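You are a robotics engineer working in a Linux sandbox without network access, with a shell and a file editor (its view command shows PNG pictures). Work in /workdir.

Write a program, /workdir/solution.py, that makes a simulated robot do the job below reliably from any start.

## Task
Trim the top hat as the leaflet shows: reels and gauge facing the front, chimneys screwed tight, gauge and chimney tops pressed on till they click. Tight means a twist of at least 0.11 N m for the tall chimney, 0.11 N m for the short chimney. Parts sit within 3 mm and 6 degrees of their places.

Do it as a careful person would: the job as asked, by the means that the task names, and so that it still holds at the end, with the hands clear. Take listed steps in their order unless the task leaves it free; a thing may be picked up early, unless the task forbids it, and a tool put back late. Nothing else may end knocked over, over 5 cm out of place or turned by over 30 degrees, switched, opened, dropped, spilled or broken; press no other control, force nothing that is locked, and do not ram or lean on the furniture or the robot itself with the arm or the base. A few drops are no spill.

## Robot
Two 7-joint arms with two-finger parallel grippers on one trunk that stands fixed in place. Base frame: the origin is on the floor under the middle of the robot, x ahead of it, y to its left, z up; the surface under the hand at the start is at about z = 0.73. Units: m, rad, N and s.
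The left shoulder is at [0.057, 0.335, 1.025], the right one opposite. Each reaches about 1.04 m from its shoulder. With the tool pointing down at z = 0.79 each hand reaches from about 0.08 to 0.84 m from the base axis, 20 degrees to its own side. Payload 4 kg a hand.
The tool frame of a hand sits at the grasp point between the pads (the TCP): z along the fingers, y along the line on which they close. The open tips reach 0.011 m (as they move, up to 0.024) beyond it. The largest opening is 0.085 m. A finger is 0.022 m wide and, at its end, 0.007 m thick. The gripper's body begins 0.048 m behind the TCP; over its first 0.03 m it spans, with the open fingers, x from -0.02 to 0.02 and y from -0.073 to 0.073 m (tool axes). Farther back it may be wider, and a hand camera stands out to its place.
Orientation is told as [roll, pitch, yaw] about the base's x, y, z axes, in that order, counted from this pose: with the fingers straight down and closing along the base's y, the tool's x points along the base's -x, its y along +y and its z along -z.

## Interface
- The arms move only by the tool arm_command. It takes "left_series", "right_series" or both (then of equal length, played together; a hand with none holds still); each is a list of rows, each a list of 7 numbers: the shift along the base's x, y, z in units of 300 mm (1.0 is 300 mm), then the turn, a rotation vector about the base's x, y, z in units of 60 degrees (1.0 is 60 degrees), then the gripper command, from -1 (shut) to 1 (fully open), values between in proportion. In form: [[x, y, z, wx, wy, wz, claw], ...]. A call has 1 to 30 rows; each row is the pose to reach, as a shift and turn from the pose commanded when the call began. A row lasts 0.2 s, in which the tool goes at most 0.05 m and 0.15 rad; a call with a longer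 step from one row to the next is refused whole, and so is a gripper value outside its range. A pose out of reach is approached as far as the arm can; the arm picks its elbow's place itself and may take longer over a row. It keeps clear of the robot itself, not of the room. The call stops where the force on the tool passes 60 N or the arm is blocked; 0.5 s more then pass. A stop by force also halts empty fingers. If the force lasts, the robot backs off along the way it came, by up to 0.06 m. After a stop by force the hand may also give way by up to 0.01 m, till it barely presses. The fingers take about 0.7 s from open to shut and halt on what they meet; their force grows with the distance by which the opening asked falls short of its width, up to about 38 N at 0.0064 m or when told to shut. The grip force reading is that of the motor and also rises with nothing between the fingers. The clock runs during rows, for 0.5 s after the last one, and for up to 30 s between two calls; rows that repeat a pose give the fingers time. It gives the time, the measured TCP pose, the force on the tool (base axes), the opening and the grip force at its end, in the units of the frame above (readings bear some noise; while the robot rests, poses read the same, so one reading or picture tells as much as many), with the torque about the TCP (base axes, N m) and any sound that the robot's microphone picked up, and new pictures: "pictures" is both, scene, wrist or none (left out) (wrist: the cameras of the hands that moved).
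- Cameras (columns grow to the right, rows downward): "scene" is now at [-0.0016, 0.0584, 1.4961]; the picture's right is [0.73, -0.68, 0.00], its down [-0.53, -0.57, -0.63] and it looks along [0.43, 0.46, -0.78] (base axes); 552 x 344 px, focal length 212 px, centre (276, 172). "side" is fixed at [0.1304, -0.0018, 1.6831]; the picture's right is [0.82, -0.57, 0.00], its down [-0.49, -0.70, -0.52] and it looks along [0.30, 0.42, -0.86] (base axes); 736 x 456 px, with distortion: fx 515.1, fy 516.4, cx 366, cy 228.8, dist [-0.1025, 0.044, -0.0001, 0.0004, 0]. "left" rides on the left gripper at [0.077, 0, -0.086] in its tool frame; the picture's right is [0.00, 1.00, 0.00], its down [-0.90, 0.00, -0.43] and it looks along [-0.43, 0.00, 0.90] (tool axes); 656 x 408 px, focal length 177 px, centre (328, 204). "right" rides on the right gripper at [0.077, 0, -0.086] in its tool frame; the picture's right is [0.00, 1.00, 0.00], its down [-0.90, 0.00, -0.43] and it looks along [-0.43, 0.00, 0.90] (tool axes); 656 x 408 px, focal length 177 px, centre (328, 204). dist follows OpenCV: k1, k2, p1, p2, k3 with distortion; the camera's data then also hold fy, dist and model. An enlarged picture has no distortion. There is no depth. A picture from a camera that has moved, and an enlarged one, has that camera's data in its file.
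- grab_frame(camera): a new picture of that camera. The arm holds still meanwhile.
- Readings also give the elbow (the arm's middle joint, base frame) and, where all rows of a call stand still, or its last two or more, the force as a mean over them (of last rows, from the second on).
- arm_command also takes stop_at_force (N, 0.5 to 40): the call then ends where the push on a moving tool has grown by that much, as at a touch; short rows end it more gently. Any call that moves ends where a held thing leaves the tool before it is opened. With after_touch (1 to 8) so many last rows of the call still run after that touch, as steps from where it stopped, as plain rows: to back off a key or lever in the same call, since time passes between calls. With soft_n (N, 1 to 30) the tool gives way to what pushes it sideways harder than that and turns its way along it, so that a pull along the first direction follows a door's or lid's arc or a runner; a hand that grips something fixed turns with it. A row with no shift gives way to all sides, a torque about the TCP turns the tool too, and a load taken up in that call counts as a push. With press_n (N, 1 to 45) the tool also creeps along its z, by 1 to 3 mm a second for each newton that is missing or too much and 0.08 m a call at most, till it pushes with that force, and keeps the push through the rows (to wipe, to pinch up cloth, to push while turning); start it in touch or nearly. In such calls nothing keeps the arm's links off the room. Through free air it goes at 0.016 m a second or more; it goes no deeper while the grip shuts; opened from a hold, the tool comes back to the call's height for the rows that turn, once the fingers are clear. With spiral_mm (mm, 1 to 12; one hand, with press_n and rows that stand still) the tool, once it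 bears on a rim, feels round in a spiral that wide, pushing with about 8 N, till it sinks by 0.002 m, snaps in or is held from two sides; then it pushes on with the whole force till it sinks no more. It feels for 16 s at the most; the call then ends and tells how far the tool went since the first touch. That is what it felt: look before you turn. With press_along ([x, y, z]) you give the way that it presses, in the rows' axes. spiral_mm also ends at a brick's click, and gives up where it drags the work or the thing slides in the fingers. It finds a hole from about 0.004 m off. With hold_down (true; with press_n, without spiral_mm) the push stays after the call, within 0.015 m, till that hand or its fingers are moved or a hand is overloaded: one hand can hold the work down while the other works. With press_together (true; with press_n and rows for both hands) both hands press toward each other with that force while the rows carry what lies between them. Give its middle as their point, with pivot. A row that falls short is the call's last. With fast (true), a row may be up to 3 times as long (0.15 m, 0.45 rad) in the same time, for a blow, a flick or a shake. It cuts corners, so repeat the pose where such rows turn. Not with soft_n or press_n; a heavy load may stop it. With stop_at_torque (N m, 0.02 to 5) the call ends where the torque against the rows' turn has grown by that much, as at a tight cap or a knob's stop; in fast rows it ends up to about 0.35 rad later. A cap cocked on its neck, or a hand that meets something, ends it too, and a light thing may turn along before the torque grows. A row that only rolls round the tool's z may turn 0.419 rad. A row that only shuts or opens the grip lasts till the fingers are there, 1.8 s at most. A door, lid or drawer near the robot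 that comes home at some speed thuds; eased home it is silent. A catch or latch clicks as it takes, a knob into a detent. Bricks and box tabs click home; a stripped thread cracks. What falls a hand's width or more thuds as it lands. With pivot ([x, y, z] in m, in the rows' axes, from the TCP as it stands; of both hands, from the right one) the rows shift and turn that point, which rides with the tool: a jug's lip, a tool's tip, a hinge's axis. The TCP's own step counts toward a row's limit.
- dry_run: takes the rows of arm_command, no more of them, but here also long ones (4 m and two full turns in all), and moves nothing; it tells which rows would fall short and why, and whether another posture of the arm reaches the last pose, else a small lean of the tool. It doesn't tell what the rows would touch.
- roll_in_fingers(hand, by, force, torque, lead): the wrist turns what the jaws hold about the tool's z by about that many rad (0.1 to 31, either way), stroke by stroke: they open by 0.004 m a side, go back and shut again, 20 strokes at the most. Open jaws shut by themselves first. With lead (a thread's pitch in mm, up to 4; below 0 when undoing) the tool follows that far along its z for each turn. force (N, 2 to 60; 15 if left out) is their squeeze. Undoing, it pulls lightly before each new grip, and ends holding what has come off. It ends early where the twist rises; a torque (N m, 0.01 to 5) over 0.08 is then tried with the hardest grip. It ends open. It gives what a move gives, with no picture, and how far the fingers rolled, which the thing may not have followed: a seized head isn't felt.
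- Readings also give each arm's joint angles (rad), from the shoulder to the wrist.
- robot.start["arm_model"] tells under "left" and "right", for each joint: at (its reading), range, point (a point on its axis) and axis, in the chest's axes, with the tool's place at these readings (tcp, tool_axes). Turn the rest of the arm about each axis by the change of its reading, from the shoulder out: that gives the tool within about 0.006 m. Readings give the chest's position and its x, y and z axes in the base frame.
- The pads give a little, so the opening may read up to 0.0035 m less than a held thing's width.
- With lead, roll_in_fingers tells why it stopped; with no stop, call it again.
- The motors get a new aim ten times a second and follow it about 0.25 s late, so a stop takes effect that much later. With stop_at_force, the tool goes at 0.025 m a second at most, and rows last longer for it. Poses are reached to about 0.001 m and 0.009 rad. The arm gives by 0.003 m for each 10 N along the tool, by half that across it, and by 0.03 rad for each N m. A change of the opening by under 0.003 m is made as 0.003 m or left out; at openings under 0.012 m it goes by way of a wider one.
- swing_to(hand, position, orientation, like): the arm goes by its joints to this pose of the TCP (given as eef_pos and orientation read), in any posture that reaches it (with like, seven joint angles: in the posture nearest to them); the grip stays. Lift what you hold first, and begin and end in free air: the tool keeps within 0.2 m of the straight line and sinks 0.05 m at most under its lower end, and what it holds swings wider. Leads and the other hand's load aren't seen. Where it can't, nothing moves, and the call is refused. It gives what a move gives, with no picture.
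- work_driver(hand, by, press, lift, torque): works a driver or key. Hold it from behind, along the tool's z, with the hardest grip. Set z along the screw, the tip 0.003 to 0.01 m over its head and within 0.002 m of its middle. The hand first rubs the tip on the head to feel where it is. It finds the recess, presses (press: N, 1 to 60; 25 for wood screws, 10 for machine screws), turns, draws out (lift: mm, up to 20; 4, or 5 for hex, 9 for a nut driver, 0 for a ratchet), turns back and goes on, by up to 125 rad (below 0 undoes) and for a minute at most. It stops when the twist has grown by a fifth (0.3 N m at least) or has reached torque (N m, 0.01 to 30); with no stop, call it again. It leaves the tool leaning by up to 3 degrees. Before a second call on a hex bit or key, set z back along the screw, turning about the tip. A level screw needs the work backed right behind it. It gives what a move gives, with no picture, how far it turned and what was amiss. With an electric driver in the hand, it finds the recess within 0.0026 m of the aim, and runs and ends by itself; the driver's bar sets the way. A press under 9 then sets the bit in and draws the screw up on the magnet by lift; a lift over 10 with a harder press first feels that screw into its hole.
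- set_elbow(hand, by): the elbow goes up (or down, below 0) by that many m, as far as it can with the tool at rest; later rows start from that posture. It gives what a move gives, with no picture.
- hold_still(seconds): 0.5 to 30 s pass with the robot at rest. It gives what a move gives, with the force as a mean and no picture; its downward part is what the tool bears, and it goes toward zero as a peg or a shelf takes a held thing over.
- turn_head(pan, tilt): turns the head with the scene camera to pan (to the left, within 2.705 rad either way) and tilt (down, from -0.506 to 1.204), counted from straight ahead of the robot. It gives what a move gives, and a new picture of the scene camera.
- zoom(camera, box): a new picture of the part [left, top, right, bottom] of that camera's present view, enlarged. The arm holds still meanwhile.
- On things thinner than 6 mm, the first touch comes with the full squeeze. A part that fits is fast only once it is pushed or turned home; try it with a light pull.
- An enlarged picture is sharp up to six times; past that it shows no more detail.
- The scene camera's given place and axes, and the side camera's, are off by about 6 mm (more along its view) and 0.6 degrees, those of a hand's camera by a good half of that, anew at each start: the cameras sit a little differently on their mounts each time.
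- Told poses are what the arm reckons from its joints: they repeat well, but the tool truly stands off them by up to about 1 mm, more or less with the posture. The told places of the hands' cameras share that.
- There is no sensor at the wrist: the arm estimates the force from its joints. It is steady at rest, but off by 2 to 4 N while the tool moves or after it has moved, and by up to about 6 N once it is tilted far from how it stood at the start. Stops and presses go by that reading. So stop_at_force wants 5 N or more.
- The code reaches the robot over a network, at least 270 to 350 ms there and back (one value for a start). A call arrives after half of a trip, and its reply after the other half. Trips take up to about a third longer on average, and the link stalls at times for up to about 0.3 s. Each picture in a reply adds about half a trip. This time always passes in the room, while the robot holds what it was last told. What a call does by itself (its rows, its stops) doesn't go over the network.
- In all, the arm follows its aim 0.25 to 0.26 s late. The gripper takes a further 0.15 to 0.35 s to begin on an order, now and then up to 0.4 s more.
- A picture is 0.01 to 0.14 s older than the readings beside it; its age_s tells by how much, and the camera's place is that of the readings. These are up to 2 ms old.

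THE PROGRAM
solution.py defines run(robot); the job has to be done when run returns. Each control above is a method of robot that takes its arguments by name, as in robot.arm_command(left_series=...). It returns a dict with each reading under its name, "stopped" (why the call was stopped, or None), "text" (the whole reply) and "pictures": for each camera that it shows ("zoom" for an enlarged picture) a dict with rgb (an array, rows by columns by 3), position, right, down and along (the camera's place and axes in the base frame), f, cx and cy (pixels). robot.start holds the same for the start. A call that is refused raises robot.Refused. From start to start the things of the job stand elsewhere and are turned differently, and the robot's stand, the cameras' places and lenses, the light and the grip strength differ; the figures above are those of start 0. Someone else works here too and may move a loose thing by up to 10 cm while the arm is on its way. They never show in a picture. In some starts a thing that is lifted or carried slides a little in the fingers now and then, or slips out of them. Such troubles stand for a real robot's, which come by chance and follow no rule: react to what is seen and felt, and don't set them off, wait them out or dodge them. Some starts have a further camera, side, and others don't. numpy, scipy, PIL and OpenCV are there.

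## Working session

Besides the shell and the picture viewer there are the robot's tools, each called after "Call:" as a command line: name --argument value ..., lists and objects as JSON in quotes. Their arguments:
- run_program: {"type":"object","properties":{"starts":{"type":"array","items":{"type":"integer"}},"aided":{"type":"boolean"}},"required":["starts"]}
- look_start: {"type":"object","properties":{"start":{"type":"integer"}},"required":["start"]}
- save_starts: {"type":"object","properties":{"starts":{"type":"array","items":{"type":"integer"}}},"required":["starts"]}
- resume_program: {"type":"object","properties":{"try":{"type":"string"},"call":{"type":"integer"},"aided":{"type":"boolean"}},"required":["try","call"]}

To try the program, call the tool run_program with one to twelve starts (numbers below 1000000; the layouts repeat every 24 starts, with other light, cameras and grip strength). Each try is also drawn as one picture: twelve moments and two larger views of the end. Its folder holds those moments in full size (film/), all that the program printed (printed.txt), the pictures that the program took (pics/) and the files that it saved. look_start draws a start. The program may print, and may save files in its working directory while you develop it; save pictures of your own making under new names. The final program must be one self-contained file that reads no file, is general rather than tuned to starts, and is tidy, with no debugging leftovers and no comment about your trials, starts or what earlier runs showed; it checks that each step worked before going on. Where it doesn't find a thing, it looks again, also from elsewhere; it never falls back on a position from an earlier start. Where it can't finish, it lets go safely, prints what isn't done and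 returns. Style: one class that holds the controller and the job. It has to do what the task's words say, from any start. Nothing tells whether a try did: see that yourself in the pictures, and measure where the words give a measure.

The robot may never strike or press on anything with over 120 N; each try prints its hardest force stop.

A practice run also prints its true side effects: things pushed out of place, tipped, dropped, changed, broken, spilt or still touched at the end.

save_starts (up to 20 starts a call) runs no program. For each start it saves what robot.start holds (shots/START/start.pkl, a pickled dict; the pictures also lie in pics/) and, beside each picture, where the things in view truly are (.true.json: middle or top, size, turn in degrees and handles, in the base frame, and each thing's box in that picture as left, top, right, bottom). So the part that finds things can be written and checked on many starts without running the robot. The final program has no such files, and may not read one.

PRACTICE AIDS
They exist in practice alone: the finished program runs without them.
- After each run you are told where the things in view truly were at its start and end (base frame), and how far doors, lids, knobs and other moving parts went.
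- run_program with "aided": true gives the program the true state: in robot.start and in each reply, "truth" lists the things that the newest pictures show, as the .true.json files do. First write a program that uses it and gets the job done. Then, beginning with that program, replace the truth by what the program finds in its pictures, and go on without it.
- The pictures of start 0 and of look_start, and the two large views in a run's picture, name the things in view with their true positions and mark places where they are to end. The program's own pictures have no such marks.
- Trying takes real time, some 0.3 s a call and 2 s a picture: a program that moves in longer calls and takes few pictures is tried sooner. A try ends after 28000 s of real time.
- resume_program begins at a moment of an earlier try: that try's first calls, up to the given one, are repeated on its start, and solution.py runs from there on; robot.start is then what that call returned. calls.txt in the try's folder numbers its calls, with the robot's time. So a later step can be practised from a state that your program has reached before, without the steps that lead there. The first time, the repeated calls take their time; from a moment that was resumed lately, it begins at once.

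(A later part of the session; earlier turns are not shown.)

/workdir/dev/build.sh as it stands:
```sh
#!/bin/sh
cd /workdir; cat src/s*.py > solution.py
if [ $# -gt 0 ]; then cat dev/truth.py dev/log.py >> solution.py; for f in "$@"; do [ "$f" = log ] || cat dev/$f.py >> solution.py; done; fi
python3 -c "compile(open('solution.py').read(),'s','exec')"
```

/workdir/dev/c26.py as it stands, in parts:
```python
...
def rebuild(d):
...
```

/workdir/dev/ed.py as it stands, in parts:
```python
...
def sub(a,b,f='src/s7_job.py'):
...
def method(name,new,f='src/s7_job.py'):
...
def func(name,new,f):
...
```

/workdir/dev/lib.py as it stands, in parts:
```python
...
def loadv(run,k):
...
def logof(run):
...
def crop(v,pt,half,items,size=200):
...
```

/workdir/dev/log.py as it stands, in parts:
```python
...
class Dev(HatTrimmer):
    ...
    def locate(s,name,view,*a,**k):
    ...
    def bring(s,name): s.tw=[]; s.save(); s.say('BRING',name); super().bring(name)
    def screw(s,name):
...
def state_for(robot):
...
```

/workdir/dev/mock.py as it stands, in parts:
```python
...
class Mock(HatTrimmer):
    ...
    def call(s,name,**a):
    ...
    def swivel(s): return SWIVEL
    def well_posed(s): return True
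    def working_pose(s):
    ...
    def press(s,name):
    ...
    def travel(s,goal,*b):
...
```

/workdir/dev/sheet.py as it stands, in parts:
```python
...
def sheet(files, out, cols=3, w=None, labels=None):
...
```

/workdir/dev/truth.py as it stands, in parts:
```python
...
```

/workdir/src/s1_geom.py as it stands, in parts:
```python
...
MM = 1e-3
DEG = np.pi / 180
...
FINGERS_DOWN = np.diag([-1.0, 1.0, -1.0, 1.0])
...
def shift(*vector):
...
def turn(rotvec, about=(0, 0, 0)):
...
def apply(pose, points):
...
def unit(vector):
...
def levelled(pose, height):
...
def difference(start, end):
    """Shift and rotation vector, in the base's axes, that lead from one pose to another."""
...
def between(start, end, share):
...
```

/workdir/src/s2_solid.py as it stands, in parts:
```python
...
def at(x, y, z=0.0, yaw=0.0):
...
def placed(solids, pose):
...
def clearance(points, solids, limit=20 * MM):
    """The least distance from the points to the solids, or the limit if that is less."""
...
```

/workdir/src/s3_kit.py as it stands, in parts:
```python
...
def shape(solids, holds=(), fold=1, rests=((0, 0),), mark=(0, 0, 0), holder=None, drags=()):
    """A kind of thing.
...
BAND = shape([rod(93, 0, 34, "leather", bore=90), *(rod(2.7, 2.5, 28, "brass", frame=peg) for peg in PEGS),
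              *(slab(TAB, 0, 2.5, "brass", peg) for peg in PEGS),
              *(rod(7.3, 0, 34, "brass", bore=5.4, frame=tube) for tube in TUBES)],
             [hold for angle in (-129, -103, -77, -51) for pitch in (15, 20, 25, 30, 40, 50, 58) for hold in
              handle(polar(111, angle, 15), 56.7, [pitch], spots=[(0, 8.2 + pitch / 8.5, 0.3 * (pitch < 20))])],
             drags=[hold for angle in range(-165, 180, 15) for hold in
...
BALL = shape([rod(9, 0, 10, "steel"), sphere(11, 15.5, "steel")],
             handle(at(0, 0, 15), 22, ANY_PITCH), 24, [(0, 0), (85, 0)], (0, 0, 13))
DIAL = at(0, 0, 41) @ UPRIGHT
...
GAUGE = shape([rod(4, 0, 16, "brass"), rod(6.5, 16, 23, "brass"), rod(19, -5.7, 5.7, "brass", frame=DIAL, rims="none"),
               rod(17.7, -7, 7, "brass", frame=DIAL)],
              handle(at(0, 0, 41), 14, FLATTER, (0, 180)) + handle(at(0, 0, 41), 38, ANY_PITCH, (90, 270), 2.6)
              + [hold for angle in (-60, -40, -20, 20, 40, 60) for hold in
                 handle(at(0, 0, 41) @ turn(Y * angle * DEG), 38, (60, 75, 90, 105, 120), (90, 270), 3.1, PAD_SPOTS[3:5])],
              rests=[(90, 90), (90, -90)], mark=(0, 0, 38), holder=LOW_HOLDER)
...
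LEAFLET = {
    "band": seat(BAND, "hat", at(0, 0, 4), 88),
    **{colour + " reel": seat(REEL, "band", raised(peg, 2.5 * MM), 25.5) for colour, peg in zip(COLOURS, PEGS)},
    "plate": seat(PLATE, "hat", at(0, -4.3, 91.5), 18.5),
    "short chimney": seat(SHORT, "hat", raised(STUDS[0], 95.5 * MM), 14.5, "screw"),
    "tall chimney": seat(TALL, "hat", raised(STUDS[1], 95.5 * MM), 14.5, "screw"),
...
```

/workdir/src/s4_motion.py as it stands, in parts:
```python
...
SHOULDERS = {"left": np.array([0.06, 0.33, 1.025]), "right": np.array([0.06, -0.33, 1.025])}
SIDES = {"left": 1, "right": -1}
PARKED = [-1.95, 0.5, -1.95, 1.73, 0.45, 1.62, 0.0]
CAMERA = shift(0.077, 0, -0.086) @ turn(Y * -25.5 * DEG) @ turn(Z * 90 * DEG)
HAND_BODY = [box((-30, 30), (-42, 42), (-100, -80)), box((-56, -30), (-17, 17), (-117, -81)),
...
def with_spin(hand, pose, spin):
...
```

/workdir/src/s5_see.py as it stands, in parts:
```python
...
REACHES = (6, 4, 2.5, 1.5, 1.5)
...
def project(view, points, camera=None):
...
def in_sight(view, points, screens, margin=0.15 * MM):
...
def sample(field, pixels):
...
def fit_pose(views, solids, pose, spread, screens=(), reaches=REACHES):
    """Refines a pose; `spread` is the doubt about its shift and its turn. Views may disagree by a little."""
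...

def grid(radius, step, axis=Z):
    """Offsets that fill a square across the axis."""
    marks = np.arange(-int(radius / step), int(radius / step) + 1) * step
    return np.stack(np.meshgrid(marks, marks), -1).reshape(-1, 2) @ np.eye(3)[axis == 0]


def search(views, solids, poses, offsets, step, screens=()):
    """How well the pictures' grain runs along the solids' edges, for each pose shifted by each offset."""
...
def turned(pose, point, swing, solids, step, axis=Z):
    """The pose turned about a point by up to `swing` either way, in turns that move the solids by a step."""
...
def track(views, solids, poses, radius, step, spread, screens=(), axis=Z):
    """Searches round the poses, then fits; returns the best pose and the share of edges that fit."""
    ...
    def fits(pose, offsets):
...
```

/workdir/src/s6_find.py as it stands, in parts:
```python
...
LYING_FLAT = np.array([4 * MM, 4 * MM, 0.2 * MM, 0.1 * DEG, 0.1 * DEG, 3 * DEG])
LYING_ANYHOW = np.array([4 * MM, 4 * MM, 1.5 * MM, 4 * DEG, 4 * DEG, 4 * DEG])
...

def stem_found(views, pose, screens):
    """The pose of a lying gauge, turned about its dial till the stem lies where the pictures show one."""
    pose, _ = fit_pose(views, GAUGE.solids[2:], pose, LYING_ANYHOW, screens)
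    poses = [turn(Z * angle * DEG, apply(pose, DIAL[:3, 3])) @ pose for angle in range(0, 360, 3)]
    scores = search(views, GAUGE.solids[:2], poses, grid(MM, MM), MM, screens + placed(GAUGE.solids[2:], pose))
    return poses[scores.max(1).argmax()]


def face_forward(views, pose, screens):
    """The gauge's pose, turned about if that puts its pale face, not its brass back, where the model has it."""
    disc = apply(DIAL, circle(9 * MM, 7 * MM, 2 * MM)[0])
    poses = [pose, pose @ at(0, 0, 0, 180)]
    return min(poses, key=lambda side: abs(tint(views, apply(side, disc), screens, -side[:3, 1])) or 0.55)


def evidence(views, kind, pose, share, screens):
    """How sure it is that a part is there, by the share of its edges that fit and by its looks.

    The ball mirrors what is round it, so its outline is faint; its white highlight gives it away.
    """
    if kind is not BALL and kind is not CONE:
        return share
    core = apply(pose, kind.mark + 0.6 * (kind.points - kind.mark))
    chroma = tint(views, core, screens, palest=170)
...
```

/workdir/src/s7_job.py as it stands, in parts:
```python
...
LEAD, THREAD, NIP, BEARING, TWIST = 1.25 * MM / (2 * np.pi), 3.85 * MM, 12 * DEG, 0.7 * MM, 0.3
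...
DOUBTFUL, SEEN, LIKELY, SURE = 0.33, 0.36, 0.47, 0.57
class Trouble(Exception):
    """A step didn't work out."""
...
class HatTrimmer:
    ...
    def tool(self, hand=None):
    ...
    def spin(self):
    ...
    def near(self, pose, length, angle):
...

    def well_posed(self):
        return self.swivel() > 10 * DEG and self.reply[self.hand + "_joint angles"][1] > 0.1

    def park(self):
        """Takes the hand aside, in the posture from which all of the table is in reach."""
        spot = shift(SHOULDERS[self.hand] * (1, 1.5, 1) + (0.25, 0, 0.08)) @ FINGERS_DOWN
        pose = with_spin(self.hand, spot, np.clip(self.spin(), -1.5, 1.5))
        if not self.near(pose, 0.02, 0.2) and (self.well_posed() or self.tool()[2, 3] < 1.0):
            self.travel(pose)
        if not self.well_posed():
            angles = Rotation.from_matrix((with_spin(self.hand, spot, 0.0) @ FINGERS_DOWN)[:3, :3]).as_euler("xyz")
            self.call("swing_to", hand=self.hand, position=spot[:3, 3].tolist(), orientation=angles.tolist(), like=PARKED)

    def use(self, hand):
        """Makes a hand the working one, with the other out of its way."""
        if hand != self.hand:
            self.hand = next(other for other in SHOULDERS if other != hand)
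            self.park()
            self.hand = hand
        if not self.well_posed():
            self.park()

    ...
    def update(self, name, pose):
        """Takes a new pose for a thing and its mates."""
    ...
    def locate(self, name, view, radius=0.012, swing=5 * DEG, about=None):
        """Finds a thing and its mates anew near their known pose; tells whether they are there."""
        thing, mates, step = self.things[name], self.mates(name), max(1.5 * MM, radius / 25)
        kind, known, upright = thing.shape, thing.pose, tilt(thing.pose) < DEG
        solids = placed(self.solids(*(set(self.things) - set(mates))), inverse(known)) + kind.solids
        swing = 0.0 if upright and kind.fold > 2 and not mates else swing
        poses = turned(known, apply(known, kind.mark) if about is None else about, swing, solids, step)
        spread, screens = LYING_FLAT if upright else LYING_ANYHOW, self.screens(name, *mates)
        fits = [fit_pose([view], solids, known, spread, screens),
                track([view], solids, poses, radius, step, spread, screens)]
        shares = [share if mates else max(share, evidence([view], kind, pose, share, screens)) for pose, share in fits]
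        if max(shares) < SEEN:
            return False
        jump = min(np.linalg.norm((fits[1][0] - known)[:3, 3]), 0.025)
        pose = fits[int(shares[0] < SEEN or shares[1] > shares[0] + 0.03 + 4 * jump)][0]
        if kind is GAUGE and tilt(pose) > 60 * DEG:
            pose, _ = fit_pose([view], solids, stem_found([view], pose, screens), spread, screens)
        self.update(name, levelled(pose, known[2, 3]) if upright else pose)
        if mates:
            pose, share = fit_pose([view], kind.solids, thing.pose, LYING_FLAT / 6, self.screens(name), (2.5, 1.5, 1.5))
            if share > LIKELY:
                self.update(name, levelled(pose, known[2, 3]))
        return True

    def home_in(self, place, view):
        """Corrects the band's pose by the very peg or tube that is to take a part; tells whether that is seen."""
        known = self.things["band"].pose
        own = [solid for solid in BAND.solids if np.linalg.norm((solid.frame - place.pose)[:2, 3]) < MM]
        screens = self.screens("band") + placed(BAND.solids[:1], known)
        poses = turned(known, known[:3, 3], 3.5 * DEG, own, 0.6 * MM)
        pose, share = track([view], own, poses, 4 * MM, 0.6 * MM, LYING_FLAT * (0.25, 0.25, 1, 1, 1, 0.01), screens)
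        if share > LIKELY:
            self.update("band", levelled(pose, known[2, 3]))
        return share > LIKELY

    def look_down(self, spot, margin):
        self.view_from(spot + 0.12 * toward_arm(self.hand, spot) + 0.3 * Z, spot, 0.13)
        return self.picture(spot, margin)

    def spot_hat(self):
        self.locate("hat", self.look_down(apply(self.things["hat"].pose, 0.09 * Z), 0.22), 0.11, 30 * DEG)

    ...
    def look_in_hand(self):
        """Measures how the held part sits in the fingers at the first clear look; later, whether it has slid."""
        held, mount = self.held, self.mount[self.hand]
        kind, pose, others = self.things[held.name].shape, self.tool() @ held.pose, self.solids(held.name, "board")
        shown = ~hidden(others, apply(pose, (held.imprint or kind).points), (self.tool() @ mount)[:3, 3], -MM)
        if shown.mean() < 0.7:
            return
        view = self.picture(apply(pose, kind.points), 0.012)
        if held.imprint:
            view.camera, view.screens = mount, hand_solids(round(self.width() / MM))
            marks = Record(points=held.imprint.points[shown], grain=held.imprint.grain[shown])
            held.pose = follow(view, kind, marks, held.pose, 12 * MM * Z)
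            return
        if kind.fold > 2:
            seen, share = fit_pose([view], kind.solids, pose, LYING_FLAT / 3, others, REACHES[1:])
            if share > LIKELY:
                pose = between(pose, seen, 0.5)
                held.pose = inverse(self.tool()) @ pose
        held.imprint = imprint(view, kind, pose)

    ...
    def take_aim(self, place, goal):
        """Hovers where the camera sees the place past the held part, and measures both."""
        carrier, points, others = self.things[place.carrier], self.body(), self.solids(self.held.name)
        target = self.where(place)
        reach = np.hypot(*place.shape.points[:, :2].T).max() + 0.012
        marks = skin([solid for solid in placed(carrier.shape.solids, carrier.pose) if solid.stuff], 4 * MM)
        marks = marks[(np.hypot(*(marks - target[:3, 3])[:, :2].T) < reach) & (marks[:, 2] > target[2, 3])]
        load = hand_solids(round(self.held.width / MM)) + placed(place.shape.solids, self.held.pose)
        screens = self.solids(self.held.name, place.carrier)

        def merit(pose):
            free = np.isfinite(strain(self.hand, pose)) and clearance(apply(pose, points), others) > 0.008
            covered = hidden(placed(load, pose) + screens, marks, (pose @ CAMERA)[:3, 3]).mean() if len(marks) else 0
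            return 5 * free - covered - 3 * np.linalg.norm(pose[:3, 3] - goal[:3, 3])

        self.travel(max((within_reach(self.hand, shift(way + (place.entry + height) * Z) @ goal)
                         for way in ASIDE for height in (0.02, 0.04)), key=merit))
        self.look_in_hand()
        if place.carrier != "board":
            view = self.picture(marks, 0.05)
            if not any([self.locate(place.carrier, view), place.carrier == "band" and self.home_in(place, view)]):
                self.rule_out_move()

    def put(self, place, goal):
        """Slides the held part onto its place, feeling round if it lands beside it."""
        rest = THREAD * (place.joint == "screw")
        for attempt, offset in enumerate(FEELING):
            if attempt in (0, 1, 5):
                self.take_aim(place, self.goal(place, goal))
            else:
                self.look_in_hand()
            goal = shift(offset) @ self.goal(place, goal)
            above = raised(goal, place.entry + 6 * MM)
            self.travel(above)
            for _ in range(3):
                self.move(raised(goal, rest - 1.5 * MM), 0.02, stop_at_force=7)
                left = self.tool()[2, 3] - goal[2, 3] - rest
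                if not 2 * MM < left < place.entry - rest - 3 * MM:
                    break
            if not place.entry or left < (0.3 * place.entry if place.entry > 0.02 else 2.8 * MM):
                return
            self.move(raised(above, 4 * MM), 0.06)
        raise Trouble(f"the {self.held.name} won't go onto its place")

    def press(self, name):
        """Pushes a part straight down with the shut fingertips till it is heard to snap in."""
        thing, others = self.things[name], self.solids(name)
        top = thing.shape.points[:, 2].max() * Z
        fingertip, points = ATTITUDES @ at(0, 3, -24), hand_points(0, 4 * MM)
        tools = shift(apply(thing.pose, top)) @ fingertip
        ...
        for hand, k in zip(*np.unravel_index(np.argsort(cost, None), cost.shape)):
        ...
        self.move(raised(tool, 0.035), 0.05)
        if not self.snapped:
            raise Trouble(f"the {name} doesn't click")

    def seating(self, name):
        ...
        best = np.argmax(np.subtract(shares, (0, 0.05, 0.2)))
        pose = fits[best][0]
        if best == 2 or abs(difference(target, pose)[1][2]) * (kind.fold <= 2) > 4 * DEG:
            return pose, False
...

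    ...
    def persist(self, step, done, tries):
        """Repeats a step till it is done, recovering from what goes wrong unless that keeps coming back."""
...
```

View /workdir/dev/a.png

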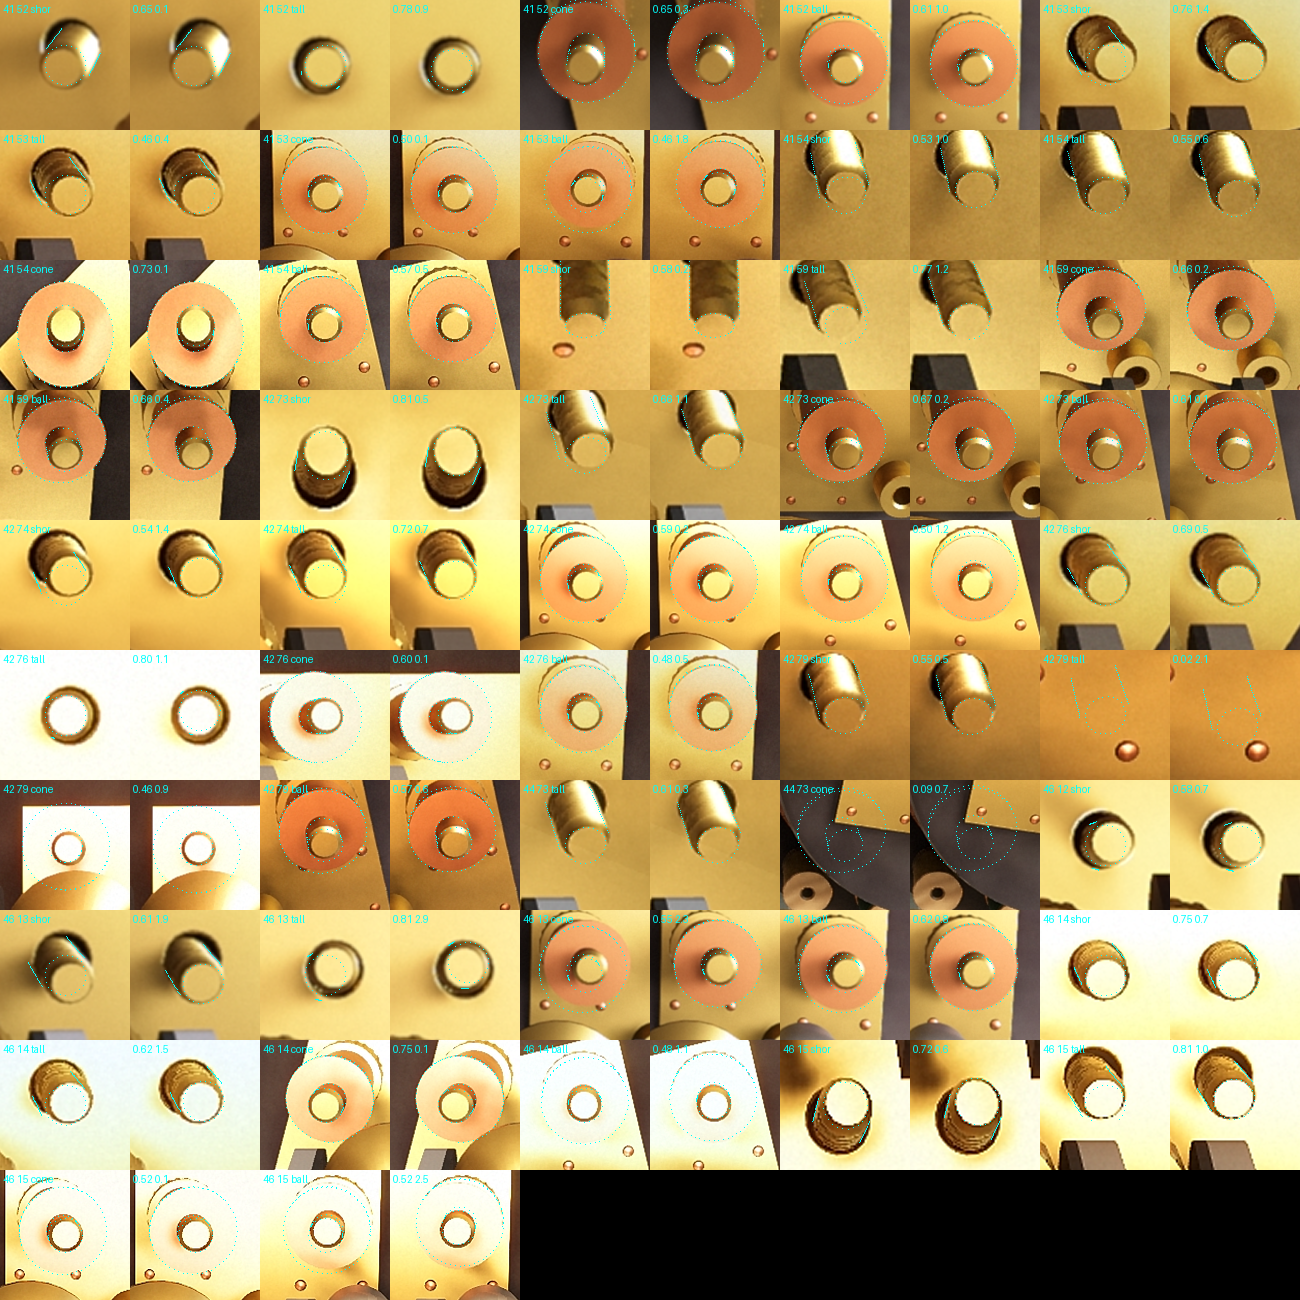

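```bash
cd /workdir; cat > /tmp/e1.py <<'EOF'
exec(open('/workdir/dev/ed.py').read())
s4,s5,s6='src/s4_motion.py',*[__import__('glob').glob('src/s%d*.py'%k)[0] for k in (5,6)]
import glob
sm=[f for f in glob.glob('src/s*.py') if 'PARKED =' in open(f).read()][0]
sub('PARKED = [-1.95, 0.5, -1.95, 1.73, 0.45, 1.62, 0.0]\n','''POSTURE = [-1.95, 0.5, -1.95, 1.73, 0.45, 1.62, 0.0]
# Free spots for a hand: ahead of its shoulder, outward and up.
PARKING = [(0.25, 0.165, 0.08), (0.42, 0.2, 0.08), (0.25, 0.165, 0.22), (0.42, 0.05, 0.08), (0.44, 0.2, 0.01),
           (0.4, 0.2, -0.05)]
''',sm)
method('well_posed','''
    def well_posed(self):
        """Whether the elbow is swung out and neither shoulder nor wrist is bent over backward."""
        joints = self.reply[self.hand + "_joint angles"]
        return self.swivel() > 10 * DEG and joints[1] > 0.1 and joints[5] > 0

    def unwind(self, spots):
        """Swings the arm into the posture from which all is in reach, at the first spot to which there is a way."""
        for spot in spots:
            if not self.well_posed():
                angles = Rotation.from_matrix((with_spin(self.hand, spot, 0.0) @ FINGERS_DOWN)[:3, :3]).as_euler("xyz")
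                with contextlib.suppress(Trouble):
                    self.call("swing_to", hand=self.hand, position=spot[:3, 3].tolist(), orientation=angles.tolist(),
                              like=POSTURE)
        return self.well_posed()

    def hover(self, spot):
        pose = with_spin(self.hand, spot, np.clip(self.spin(), -1.5, 1.5))
        if not self.near(pose, 0.02, 0.2):
            self.travel(pose)
''')
method('park','''
    def park(self):
        """Takes the hand aside and puts its arm's posture right."""
        spots = [shift(SHOULDERS[self.hand] + (x, y * SIDES[self.hand], z)) @ FINGERS_DOWN for x, y, z in PARKING]
        if self.tool()[2, 3] > 1.0:
            self.unwind(spots[:1])
        for spot in spots[:3]:
            self.hover(spot)
            if self.unwind(spots):
                break
        self.hover(spots[0])
''')
sub('''def grid(radius, step, axis=Z):''','''def best_fit(views, solids, poses, spread, screens=(), reaches=REACHES):
    return max((fit_pose(views, solids, pose, spread, screens, reaches) for pose in poses), key=lambda fit: fit[1])


def grid(radius, step, axis=Z):''',s5)
func('stem_found','''
def stem_found(views, pose, screens):
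    """The pose of a lying gauge, turned about its dial if the pictures show its stem better elsewhere."""
    dial, _ = fit_pose(views, GAUGE.solids[2:], pose, LYING_ANYHOW, screens)
    poses = [turn(Z * angle * DEG, apply(dial, DIAL[:3, 3])) @ dial for angle in range(0, 360, 3)]
    scores = search(views, GAUGE.solids[:2], poses, grid(MM, MM), MM, screens + placed(GAUGE.solids[2:], dial))
    blocked = [clearance(apply(way, np.outer((2, 8, 14), Z) * MM), screens) < MM for way in poses]
    return best_fit(views, GAUGE.solids, [pose, poses[np.argmax(scores.max(1) - blocked)]], LYING_ANYHOW, screens)[0]
''',s6)
func('face_forward','''
def face_forward(views, pose, screens):
    """The gauge's pose, turned about if that puts its face, known by the dark needle, where the model has it."""
    def votes(side):
        disc, total = apply(side @ DIAL, grid(9 * MM, 0.5 * MM) + 7 * MM * Z), 0.0
        for view in views:
            facing = unit(disc[0] - view.camera[:3, 3]) @ side[:3, 1]
            if facing > 0.25 and in_sight(view, disc, screens, -1.5 * MM).all():
                pixels = project(view, disc).reshape(round(len(disc) ** 0.5), -1, 2)
                light = cv2.GaussianBlur(np.log(sample(view.rgb, pixels).mean(2) + 20), (0, 0), 1)
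                total += cv2.morphologyEx(light, cv2.MORPH_BLACKHAT, np.ones((11, 11)))[4:-4, 4:-4].max() - 0.48
        return total

    return max([pose, pose @ at(0, 0, 0, 180)], key=votes)
''',s6)
sub('''                track([view], solids, poses, radius, step, spread, screens)]
''','''                track([view], solids, poses, radius, step, spread, screens)]
        if kind is BALL and not mates:
            poses = [fits[1][0], *(shift(way) @ known for way in grid(8 * MM, 2.5 * MM))]
            fits[1] = best_fit([view], solids, poses, spread, screens)
''')
sub('''            pose, _ = fit_pose([view], solids, stem_found([view], pose, screens), spread, screens)
''','''            pose = stem_found([view], pose, screens)
        if kind is GAUGE and name not in self.on_hat and max(shares) > LIKELY:
            pose = face_forward([view], pose, screens)
''')
method('home_in','''
    def home_in(self, place, view):
        """Corrects a carrier's pose by the very peg, stud or socket that is to take a part; tells if that is seen."""
        carrier = self.things[place.carrier]
        known, solids, foot = carrier.pose, carrier.shape.solids, place.pose[:3, 3]
        mine = [np.linalg.norm(solid.frame[:2, 3] - foot[:2]) < MM and solid.frame[2, 3] + solid.z[1] > foot[2] - MM
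                for solid in solids]
        own = list(itertools.compress(solids, mine))
        if not own:
            return False
        screens = self.screens(place.carrier) + placed(solids[:1] * (not mine[0]), known)
        poses = turned(known, known[:3, 3], 3.5 * DEG * (carrier.shape is BAND), own, 0.6 * MM)
        pose, share = track([view], own, poses, 4 * MM, 0.6 * MM, LYING_FLAT * (0.25, 0.25, 1, 1, 1, 0.01), screens)
        if share > LIKELY:
            self.update(place.carrier, levelled(pose, known[2, 3]))
        return share > LIKELY
''')
sub('''place.carrier == "band" and self.home_in(place, view)]''','''self.home_in(place, view)]''')
sub('''            seen, share = fit_pose([view], kind.solids, pose, LYING_FLAT / 3, others, REACHES[1:])
            if share > LIKELY:
                pose = between(pose, seen, 0.5)
''','''            along = unit(np.cross(self.tool()[:3, 1], Z))
            poses = [shift(along * way * MM) @ pose for way in (range(-6, 7, 2) if kind is BALL else [0])]
            seen, share = best_fit([view], kind.solids, poses, LYING_FLAT / 3, others, REACHES[1:])
            if share > LIKELY:
                pose = between(pose, seen, 1 - 0.5 * MM / max(np.linalg.norm((seen - pose)[:3, 3]), MM))
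''')
sub('''            if not place.entry or left < (0.3 * place.entry if place.entry > 0.02 else 2.8 * MM):
''','''            if not place.entry or left < leeway:
''')
sub('''        rest = THREAD * (place.joint == "screw")
        for attempt''','''        rest = THREAD * (place.joint == "screw")
        leeway = 1.5 * MM if place.joint == "click" else 0.3 * place.entry if place.entry > 0.02 else 2.8 * MM
        for attempt''')
sub('''        if not self.snapped:
            raise Trouble(f"the {name} doesn't click")''','''        if not self.snapped:
            self.on_hat.remove(name)
            raise Trouble(f"the {name} doesn't click")''')
sub('''        pose = fits[best][0]
        if best == 2''','''        pose = face_forward([view], fits[best][0], screens) if kind is GAUGE else fits[best][0]
        if best == 2''')
method('fit','''
    def advance(self, name):
        """Takes the next step with a part: brings it to its place, or makes it fast there."""
        joint = LEAFLET[name].joint
        if name not in self.on_hat:
            self.bring(name)
        elif joint == "screw" and name not in self.tight:
            self.screw(name)
        elif joint == "click" and not self.snapped:
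            self.press(name)
        else:
            self.done.append(name)

    def fit(self, name):
        self.persist(lambda: self.advance(name), lambda: name in self.done, 30)
''')
EOF
python3 /tmp/e1.py; dev/build.sh log; cat src/s2*.py; cat dev/c46.py dev/c26.py; cat dev/mock.py | head -80
```

```text
# ---------------------------------------------------------------- solids (made in mm, kept in m)

def at(x, y, z=0.0, yaw=0.0):
    return flat_pose(x * MM, y * MM, z * MM, yaw * DEG)


def polar(radius, angle, z=0.0):
    return at(0, 0, z, angle) @ at(radius, 0)


def rod(radius, z0, z1, stuff, top=None, bore=0.0, frame=np.eye(4), rims="both"):
    """A cylinder, cone or tube round the z axis of `frame`; `rims` names the ends that show an edge."""
    top = radius if top is None else top
    return Record(round=True, frame=frame, z=(z0 * MM, z1 * MM), r=(radius * MM, top * MM), bore=bore * MM,
                  stuff=stuff, rims=rims, middle=apply(frame, Z * (z0 + z1) / 2 * MM),
                  size=np.hypot(max(radius, top), (z1 - z0) / 2) * MM)


def sphere(radius, z, stuff):
    """A ball: it takes up the room of a cylinder and is seen as a disc that faces the eye."""
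    return rod(radius, z - radius, z + radius, stuff, rims="ball")


def slab(points, z0, z1, stuff, frame=np.eye(4)):
    """A prism on the convex hull of the points."""
    corners = cv2.convexHull(np.float32(points))[:, 0].astype(float) * MM
    sides = unit(np.roll(corners, -1, 0) - corners)
    normals = np.column_stack([sides[:, 1], -sides[:, 0]])
    middle = corners.mean(0)
    return Record(round=False, frame=frame, z=(z0 * MM, z1 * MM), corners=corners, normals=normals,
                  offsets=np.sum(normals * corners, 1), stuff=stuff, rims="both",
                  middle=apply(frame, [*middle, (z0 + z1) / 2 * MM]),
                  size=np.hypot(np.linalg.norm(corners - middle, axis=1).max(), (z1 - z0) / 2 * MM))


def box(xs, ys, zs, stuff=None, frame=np.eye(4)):
    return slab(list(itertools.product(xs, ys)), *zs, stuff, frame)


def placed(solids, pose):
    return [Record(**{**vars(s), "frame": pose @ s.frame, "middle": apply(pose, s.middle)}) for s in solids]


def local(solid, points):
    return (points - solid.frame[:3, 3]) @ solid.frame[:3, :3]


def distance(solid, points):
    """How far points are outside a solid; below zero inside it."""
    q = local(solid, points)
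    (z0, z1), z = solid.z, q[..., 2]
    if solid.round:
        radial = np.hypot(q[..., 0], q[..., 1])
        wall = radial - np.interp(z, solid.z, solid.r)
        side = np.maximum(wall, solid.bore - radial) if solid.bore else wall
    else:
        side = np.max(q[..., :2] @ solid.normals.T - solid.offsets, -1)
    end = np.maximum(z0 - z, z - z1)
    return np.hypot(np.maximum(side, 0), np.maximum(end, 0)) + np.minimum(np.maximum(side, end), 0)


def clearance(points, solids, limit=20 * MM):
    """The least distance from the points to the solids, or the limit if that is less."""
    low, high = points.min(0) - limit, points.max(0) + limit
    for solid in solids:
        if np.all((solid.middle + solid.size > low) & (solid.middle - solid.size < high)):
            near = points[np.sum((points - solid.middle) ** 2, 1) < (solid.size + max(limit, 0)) ** 2]
            if len(near):
                limit = min(limit, distance(solid, near).min())
    return limit


def facing(solid, eye):
    """The solid as the eye sees it."""
    if solid.rims != "ball":
        return solid
    way = unit(eye - solid.middle)
    frame = shift(solid.middle) @ turn(unit(np.cross(Z, way)) * np.arccos(way[2]))
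    return rod(solid.r[0] / MM, 0, 1, solid.stuff, frame=frame, rims="foot")


def hidden(solids, points, eye, margin=0.15 * MM):
    """Which points have one of the solids between them and the eye."""
    result = np.zeros(len(points), bool)
    sight = unit(points - eye)
    for solid in solids:
        near = np.linalg.norm(np.cross(solid.middle - eye, sight), axis=1) < solid.size
        index = np.flatnonzero(near & ~result)
        if not len(index):
            continue
        solid = facing(solid, eye)
        start = local(solid, points[index])
        ray = local(solid, eye) - start + 1e-12
        ends = (np.array([[solid.z[0] + margin], [solid.z[1] - margin]]) - start[:, 2]) / ray[:, 2]
        enter, leave = np.maximum(ends.min(0), 0), np.minimum(ends.max(0), 1)
        if solid.round:
            slope = (solid.r[1] - solid.r[0]) / (solid.z[1] - solid.z[0])
            wall, growth = solid.r[0] - margin + slope * (start[:, 2] - solid.z[0]), slope * ray[:, 2]
            square = np.sum(ray[:, :2] ** 2, 1) - growth ** 2 + 1e-15
            closest = (wall * growth - np.sum(start[:, :2] * ray[:, :2], 1)) / square
            t = np.array([enter, leave, np.clip(closest, enter, np.maximum(enter, leave))])
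            radial = np.hypot(start[:, 0] + t * ray[:, 0], start[:, 1] + t * ray[:, 1])
            hit = np.any(radial < wall + t * growth, 0) & (radial.max(0) > solid.bore + margin * bool(solid.bore))
        else:
            rate = ray[:, :2] @ solid.normals.T
            t = (solid.offsets - margin - start[:, :2] @ solid.normals.T) / rate
            enter = np.maximum(enter, np.where(rate < 0, t, 0).max(1))
            leave = np.minimum(leave, np.where(rate > 0, t, 1).min(1))
            hit = True
        result[index] = hit & (enter < leave)
    return result


def circle(radius, z, spacing):
    angle = np.linspace(0, 2 * np.pi, max(8, int(2 * np.pi * radius / spacing)), endpoint=False)
    c, s = np.cos(angle), np.sin(angle)
    return np.column_stack([radius * c, radius * s, z + 0 * c]), np.column_stack([-s, c, 0 * c])


def segment(start, end, spacing):
    count = int(np.linalg.norm(end - start) / spacing + 0.5)
    share = (np.arange(count)[:, None] + 0.5) / max(count, 1)
    return start + share * (end - start), np.tile(unit(end - start), (count, 1))


def outline(solid, eye, spacing):
    """Points on a solid's rims and on its silhouette from the eye, with the direction of the edge."""
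    ends = {"both": (0, 1), "foot": (0,), "top": (1,), "none": ()}[solid.rims]
    lines = [(np.zeros((0, 3)), np.zeros((0, 3)))]
    if solid.round:
        for end in ends:
            lines += [circle(r, solid.z[end], spacing) for r in (solid.r[end], solid.bore) if r]
        e = local(solid, eye)
        slope = (solid.r[1] - solid.r[0]) / (solid.z[1] - solid.z[0])
        cosine = (solid.r[0] + slope * (e[2] - solid.z[0])) / (np.hypot(e[0], e[1]) + 1e-9)
        if abs(cosine) < 1:
            for angle in np.arctan2(e[1], e[0]) + np.arccos(cosine) * np.array([1, -1]):
                a, b = (np.array([r * np.cos(angle), r * np.sin(angle), z]) for r, z in zip(solid.r, solid.z))
                lines.append(segment(a, b, spacing))
    else:
        for a, b in zip(solid.corners, np.roll(solid.corners, -1, 0)):
            lines += [segment(np.r_[a, solid.z[end]], np.r_[b, solid.z[end]], spacing) for end in ends]
    points, directions = (np.concatenate(column) for column in zip(*lines))
    return apply(solid.frame, points), directions @ solid.frame[:3, :3].T


def edges(solids, eye, spacing, screens=()):
    """The edges of the solids that the eye can see past the solids themselves and the screens."""
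    lines = [outline(facing(solid, eye), eye, spacing) for solid in solids if solid.stuff]
    points, directions = (np.concatenate(column) for column in zip(*lines))
    shown = ~hidden([*solids, *screens], points, eye)
    return points[shown], directions[shown]


def surface(solid, spacing):
    """Points spread over a solid's side and ends."""
    levels = np.linspace(*solid.z, max(2, int(np.ceil((solid.z[1] - solid.z[0]) / spacing)) + 1))
    if solid.round:
        rings = [(np.interp(z, solid.z, solid.r), z) for z in levels]
        rings += [(r, z) for z, wall in zip(solid.z, solid.r)
                  for r in np.arange(wall - spacing, solid.bore, -spacing)]
        points = np.concatenate([circle(r, z, spacing)[0] for r, z in rings])
    else:
        corners = solid.corners
        rim = np.concatenate([np.linspace(a, b, int(np.ceil(np.linalg.norm(b - a) / spacing)), endpoint=False)
                              for a, b in zip(corners, np.roll(corners, -1, 0))])
        axes = [np.arange(low + spacing / 2, high, spacing) for low, high in zip(corners.min(0), corners.max(0))]
        face = np.stack(np.meshgrid(*axes), -1).reshape(-1, 2)
        face = face[np.max(face @ solid.normals.T - solid.offsets, 1) < 0]
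        layers = [(rim, z) for z in levels] + [(face, z) for z in solid.z]
        points = np.concatenate([np.column_stack([flat, np.full(len(flat), z)]) for flat, z in layers])
    return apply(solid.frame, points)


def skin(solids, spacing):
    return np.concatenate([surface(solid, spacing) for solid in solids])


exec(open('/workdir/dev/c26.py').read().split("if __name__")[0])
SH=[]; _f=fit_edges
def fit_edges(*a,**k):
    r=_f(*a,**k); SH.append(r[1]); return r
for run in sys.argv[1:]:
    seen=set()
    for k,name,rest in re.findall(r'locate v(\d+) ([a-z ]+) (?:True|False) (.*)',logof(run)):
        if k in seen or (run.endswith('32') and int(k)>119): continue
        seen.add(k); d=loadv(run,int(k)); s=rebuild(d); by=d['by']
        a=(0.025,15*DEG) if 'take_hold' in by[:3] else (0.006,3*DEG) if 'seating' in by[:3] or 'press' in by[:3] else ()
        SH.clear(); ok=s.locate(name,d['v'],*a); t=s.things[name]
        new=versus(d['truth'],name,t.shape,t.pose); old=rest.split('err ')[-1]
        f=lambda x:np.array([float(y) for y in re.findall(r'-?\d+\.\d',x)])
        o=[float(x) for x in rest.split(' moved')[0].split()]
        if not ok or len(f(new))!=len(f(old)) or (len(f(new)) and abs(f(new)-f(old)).max()>0.5) or max(SH)<max(o)-0.06: print(run[9:],k,name,ok,np.round(SH,2),o,'|',new,'| was',old)
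exec(open('/workdir/dev/lib.py').read()); exec(open('/workdir/dev/truth.py').read())
import re
KINDS={**KIT,'hat':HAT,'board':BOARD,'leaflet':CARD}
def rebuild(d):
    s=object.__new__(HatTrimmer); s.things={k:Record(shape=KINDS[k],pose=p,entry=e) for k,(p,e) in d['things'].items()}
    s.on_hat=list(d['on_hat']); s.held=d['held'] and Record(**d['held']); s.hand=d['hand']; s.tool=lambda hand=None:d['tool']; return s
if __name__=='__main__':
  for run in sorted(glob.glob('/workdir/runs/'+sys.argv[1])):
    run=os.path.basename(run)
    for k,name in re.findall(r'check v(\d+) ([a-z ]+) (?:True|False)',logof(run)):
        d=loadv(run,int(k)); v=d['v']
        if 'on_hat' not in d: continue
        s=rebuild(d); place=LEAFLET[name]; kind=place.shape
        s.locate(place.carrier,v,0.006,3*DEG); target=s.where(place); sc=s.screens(name)
        if place.joint=='screw': target=raised(target,THREAD)
        out=[]
        SP=np.array([1.5*MM,1.5*MM,0.5*MM,1.5*DEG,1.5*DEG,3*DEG])
        for h in (0,4,8,12):
            pose,share=track([v],kind.solids,[raised(target,h*MM)],0.004,1.5*MM,SP,sc)
            out.append('%.2f (%.1f %.1f)'%(max(share,evidence([v],kind,pose,share,sc)),np.hypot(*(pose-target)[:2,3])*1e3,(pose-target)[2,3]*1e3))
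        t=true_of(d['truth'],name,target[:3,3])
        print(run[:3],run[9:],k,name[:7].ljust(7),*out,t and np.round((t['centre']-centre_of(name,kind,target))*1e3,1))
exec(open('/workdir/dev/lib.py').read()); exec(open('/workdir/dev/truth.py').read())
class R:
    class Refused(Exception): pass
CARDAT={0:(1,185),1:(-8,185),2:(3,176),3:(14,194),4:(-16,189),5:(13,186),6:(9,170),7:(-6,179),8:(7,176),9:(-54,192),10:(-25,200),11:(8,185)}
def from_truth(t,kind,name):
    c=np.array(t['centre'])
    if t['tilt']<15:
        p=flat_pose(*c[:2],t['foot_top_z'][0] if t['tilt']<1 else 0.739,t['yaw']*DEG)
        return p@at(0,14.8)@at(0,0,0,BYAW) if name=='band' else p
    rest=min(kind.rests,key=lambda r:abs(tilt(r)/DEG-t['tilt']))
    return flat_pose(*c[:2],0.73 if c[2]<0.745 and name=='cone' else 0.739,t['yaw']*DEG+YAW)@rest
class Mock(HatTrimmer):
    def __init__(s,n):
        r=R(); r.start=pickle.load(open(f'shots/{n}/start.pkl','rb')); super().__init__(r); s.reply=dict(r.start); s.clock=0; s.pics=0; s.log=[]; s.n=n
        s.T=[]
        for f in glob.glob(f'shots/{n}/pics/*.true.json'):
            T=json.load(open(f)); T=T if isinstance(T,list) else T['things']
            s.T+=[t for t in T if not any(t['centre']==o['centre'] for o in s.T)]
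        s.want=0; s.first=True
    def call(s,name,**a):
        s.reply['stopped']=None
        if name=='arm_command':
            rows=np.array(a[s.hand+'_series']); T0=s.tool(); prev=T0
            for r in rows:
                T=nudge(T0,np.r_[r[:3]*0.3,r[3:6]*60*DEG]); d,w=difference(prev,T); prev=T
                assert np.linalg.norm(d)<0.05 and np.linalg.norm(w)<0.15,(d,w)
                st=arm_state(s.hand,T)
                if s.things and (st[0]>0.733 or st[0]<0.24 or st[1]>2.1 or abs(st[2])>2.95) and not(s.log and s.log[-1][0]=='!'): s.log.append('!reach%s'%np.round(st,3))
            s.clock+=0.2*len(rows)+0.85
            s.reply[s.hand+'_eef_pos']=T[:3,3]; s.reply[s.hand+'_orientation']=Rotation.from_matrix((T@FINGERS_DOWN)[:3,:3]).as_euler('xyz')
            s.reply[s.hand+'_gripper_width']=s.opening[s.hand] or s.want
            j=[0]*7; j[6]=arm_state(s.hand,T)[2]*(1 if s.hand=='left' else -1); j[1]=1; s.reply[s.hand+'_joint angles']=j; s.reply['text']='click'
        return s.reply
    def swivel(s): return SWIVEL
    def well_posed(s): return True
    def working_pose(s):
        t0=time.time(); p=super().working_pose(); d,w=difference(s.home,p); s.log.append('hat %.0f %.0f %.0fs'%(np.linalg.norm(d)*1e3,w[2]/DEG,time.time()-t0)); return p
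    def picture(s,*a): s.pics+=1; return Record()
    def locate(s,name,view,radius=0,swing=0,about=None):
        if about is not None and swing>15*DEG:
            s.nips=getattr(s,'nips',0)+1
            if s.nips%6==0: s.update('hat',turn(-Z*float(os.environ.get('TURN',18))*DEG,about)@s.things['hat'].pose)
        return True
    def home_in(s,*a): return True
    def slide_hat(s,pose,name):
        t0=time.time(); super().slide_hat(pose,name); s.log.append('slid:%s %.0f'%(s.hand[0],np.arccos(min(1,-s.tool()[2,2]))/DEG))
    def look_in_hand(s): s.pics+=1
    def take_hold(s,name,hand,grasp,width): s.want=width; return super().take_hold(name,hand,grasp,width)
    def press(s,name):
        s.snapped=True; super().press(name); s.log.append('press:%s %.0f'%(s.hand[0],np.arccos(min(1,-s.tool()[2,2]))/DEG))
    def check(s,name):
        s.on_hat.append(name); s.pics+=1
        if LEAFLET[name].joint=='screw': s.things[name].pose=raised(s.things[name].pose,THREAD)
        if name==STOP: raise SystemExit
    def get_ready(s):
        t=true_of(s.T,'hat'); H=flat_pose(*t['centre'][:2],BOARD_TOP,t['yaw']*DEG); top=apply(H,0.09*Z)
        s.use(s.nearest_hand(top)); s.view_from(top+0.12*toward_arm(s.hand,top)+0.3*Z,top)
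        s.note('hat',HAT,H); s.home=H; s.note('board',BOARD,H); s.note('leaflet',CARD,H@at(*CARDAT.get(s.n,(0,185)),-9))
        s.calibrated=[h for h in SHOULDERS if h==s.hand or np.linalg.norm(H[:2,3]-SHOULDERS[h][:2])<0.87]
        F=[t for t in s.T if 'feather' in t['name']]
        for name,p in LEAFLET.items():
            t=F.pop() if 'feather' in name else true_of(s.T,name)
            s.note(name,p.shape,from_truth(t,p.shape,name))
            if p.shape.holder and t['tilt']<5:
                s.things[name].entry=p.shape.holder.solids[0].z[1]; s.note(s.missing(p.shape.holder)[0],p.shape.holder,s.things[name].pose)
        if 'gauge holder' not in s.things: s.note('gauge holder',LOW_HOLDER,H@at(180,120))
    def travel(s,goal,*b):
        t0=time.time(); super().travel(goal,*b)
        if time.time()-t0>2: s.log.append('travel %.0fs'%(time.time()-t0))
    def plan(s,name):
        t0=time.time(); m=super().plan(name); lean=lambda T:np.arccos(min(1,-T[2,2]))/DEG; P=s.things[name].pose@m.grasp
        s.log.append('%s:%s %.0f/%.0f%s%s%s'%(name[:3]+name[-1],m.hand[0],lean(P),lean(m.goal),'v'*bool(min(P[2,0],m.goal[2,0])<-0.1),'' if m.place is LEAFLET[name] else '(stop w%.0f)'%(m.width*1e3),' %.0fs'%(time.time()-t0) if time.time()-t0>1.5 else '')); return m
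    def strokes(s,name):
        t0=time.time(); r=super().strokes(name); s.log.append('screw:%s %.0f sw%.0f %.0fs'%(r[0][0],np.arccos(min(1,-r[1][2,2]))/DEG,r[3]/DEG,time.time()-t0)); return r
YAW=0; BYAW=0; STOP=None
_i=Trouble.__init__
def _l(self,*a): _i(self,*a); print('   trouble',*a)
Trouble.__init__=_l
def mock(n):
    m=Mock(n); t0=time.time()
```

```bash
cd /workdir; cat > dev/c57.py <<'EOF'
exec(open('/workdir/dev/c26.py').read().split("if __name__")[0])
SH=[]; _f=fit_edges
def fit_edges(*a,**k):
    r=_f(*a,**k); SH.append(r[1]); return r
ims=[];lab=[]
for run in sys.argv[1:]:
    seen=set()
    for k,name in re.findall(r'locate v(\d+) (ball|gauge) (?:True|False)',logof(run)):
        if k in seen: continue
        seen.add(k); d=loadv(run,int(k)); s=rebuild(d); by=d['by']
        if 'take_hold' not in by[:3]: continue
        t=s.things[name]; b=t.pose; t0=time.time()
        SH.clear(); ok=s.locate(name,d['v'],0.012 if t.entry else 0.025,15*DEG); dd,w=difference(b,t.pose)
        ims.append(crop(d['v'],apply(t.pose,t.shape.mark),0.045 if name=='gauge' else 0.02,[(t.shape.solids,t.pose)],160)); lab.append('%s %s %.0fmm %.0fd %.1fs'%(run[9:],'ok' if ok else 'NO',np.linalg.norm(dd)*1e3,np.linalg.norm(w)/DEG,time.time()-t0))
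sheet(ims,'dev/a.png',8,None,lab)
EOF
time OMP_NUM_THREADS=1 python3 dev/c57.py $(cd runs; ls -d 039* 040* 041* 042* 046*)
```

```text
real	0m24.983s
user	0m24.734s
sys	0m0.202s
```

View /workdir/dev/a.png

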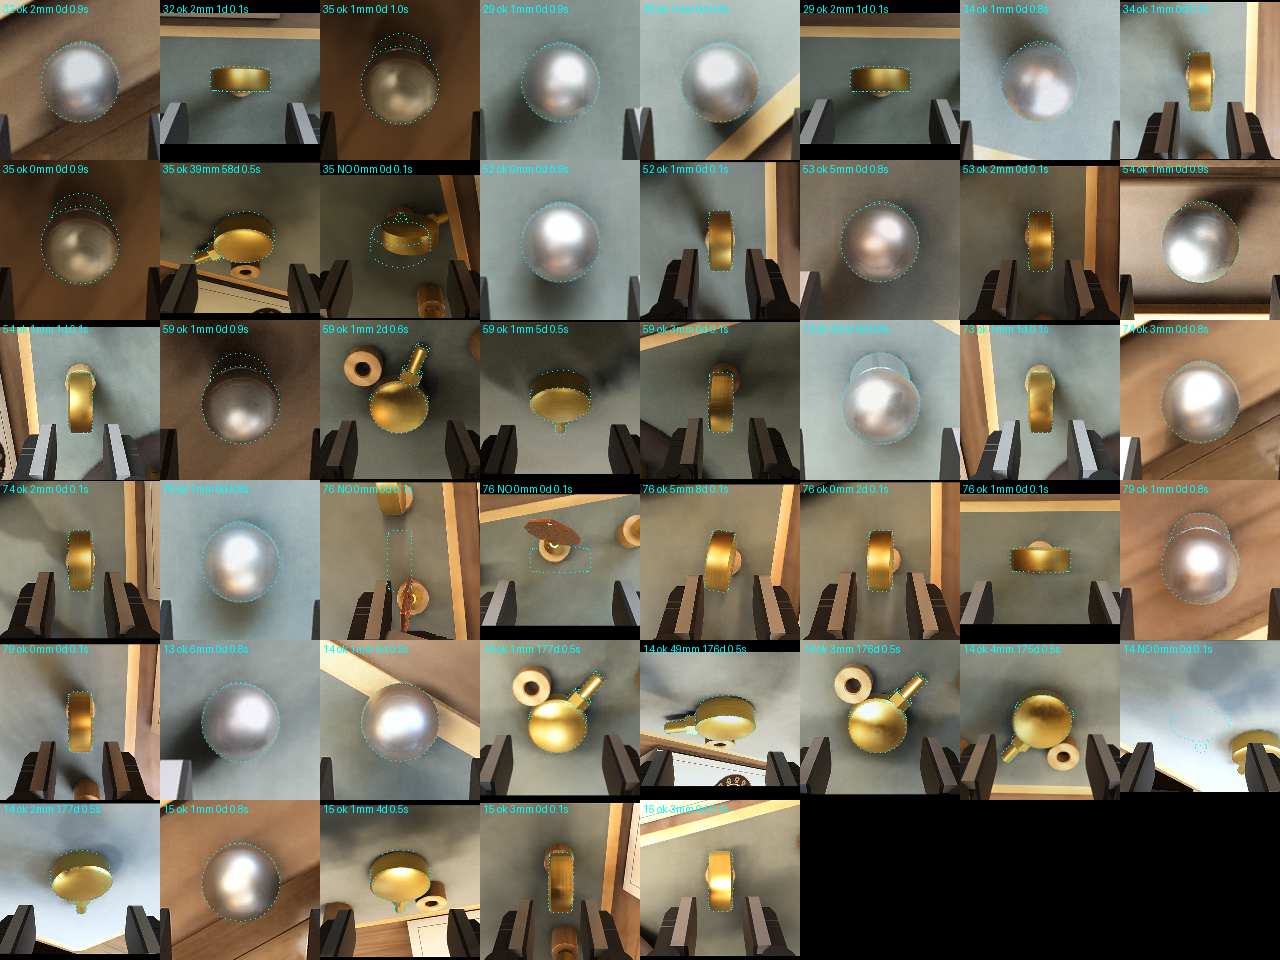

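```bash
cd /workdir; cat > dev/x31.py <<'EOF'


def run(robot):
    s=state_for(robot); DEV.append(s); s.hand='right'
    s.use('left')
    for h in SHOULDERS:
        s.hand=h; print(h,np.round(s.reply[h+'_joint angles'],2),'psi %.0f'%(s.swivel()/DEG),s.well_posed(),np.round(s.reply[h+'_eef_pos'],3))
    print(open('log.txt').read())
EOF
dev/build.sh log x31
```

```text
(no output)
```

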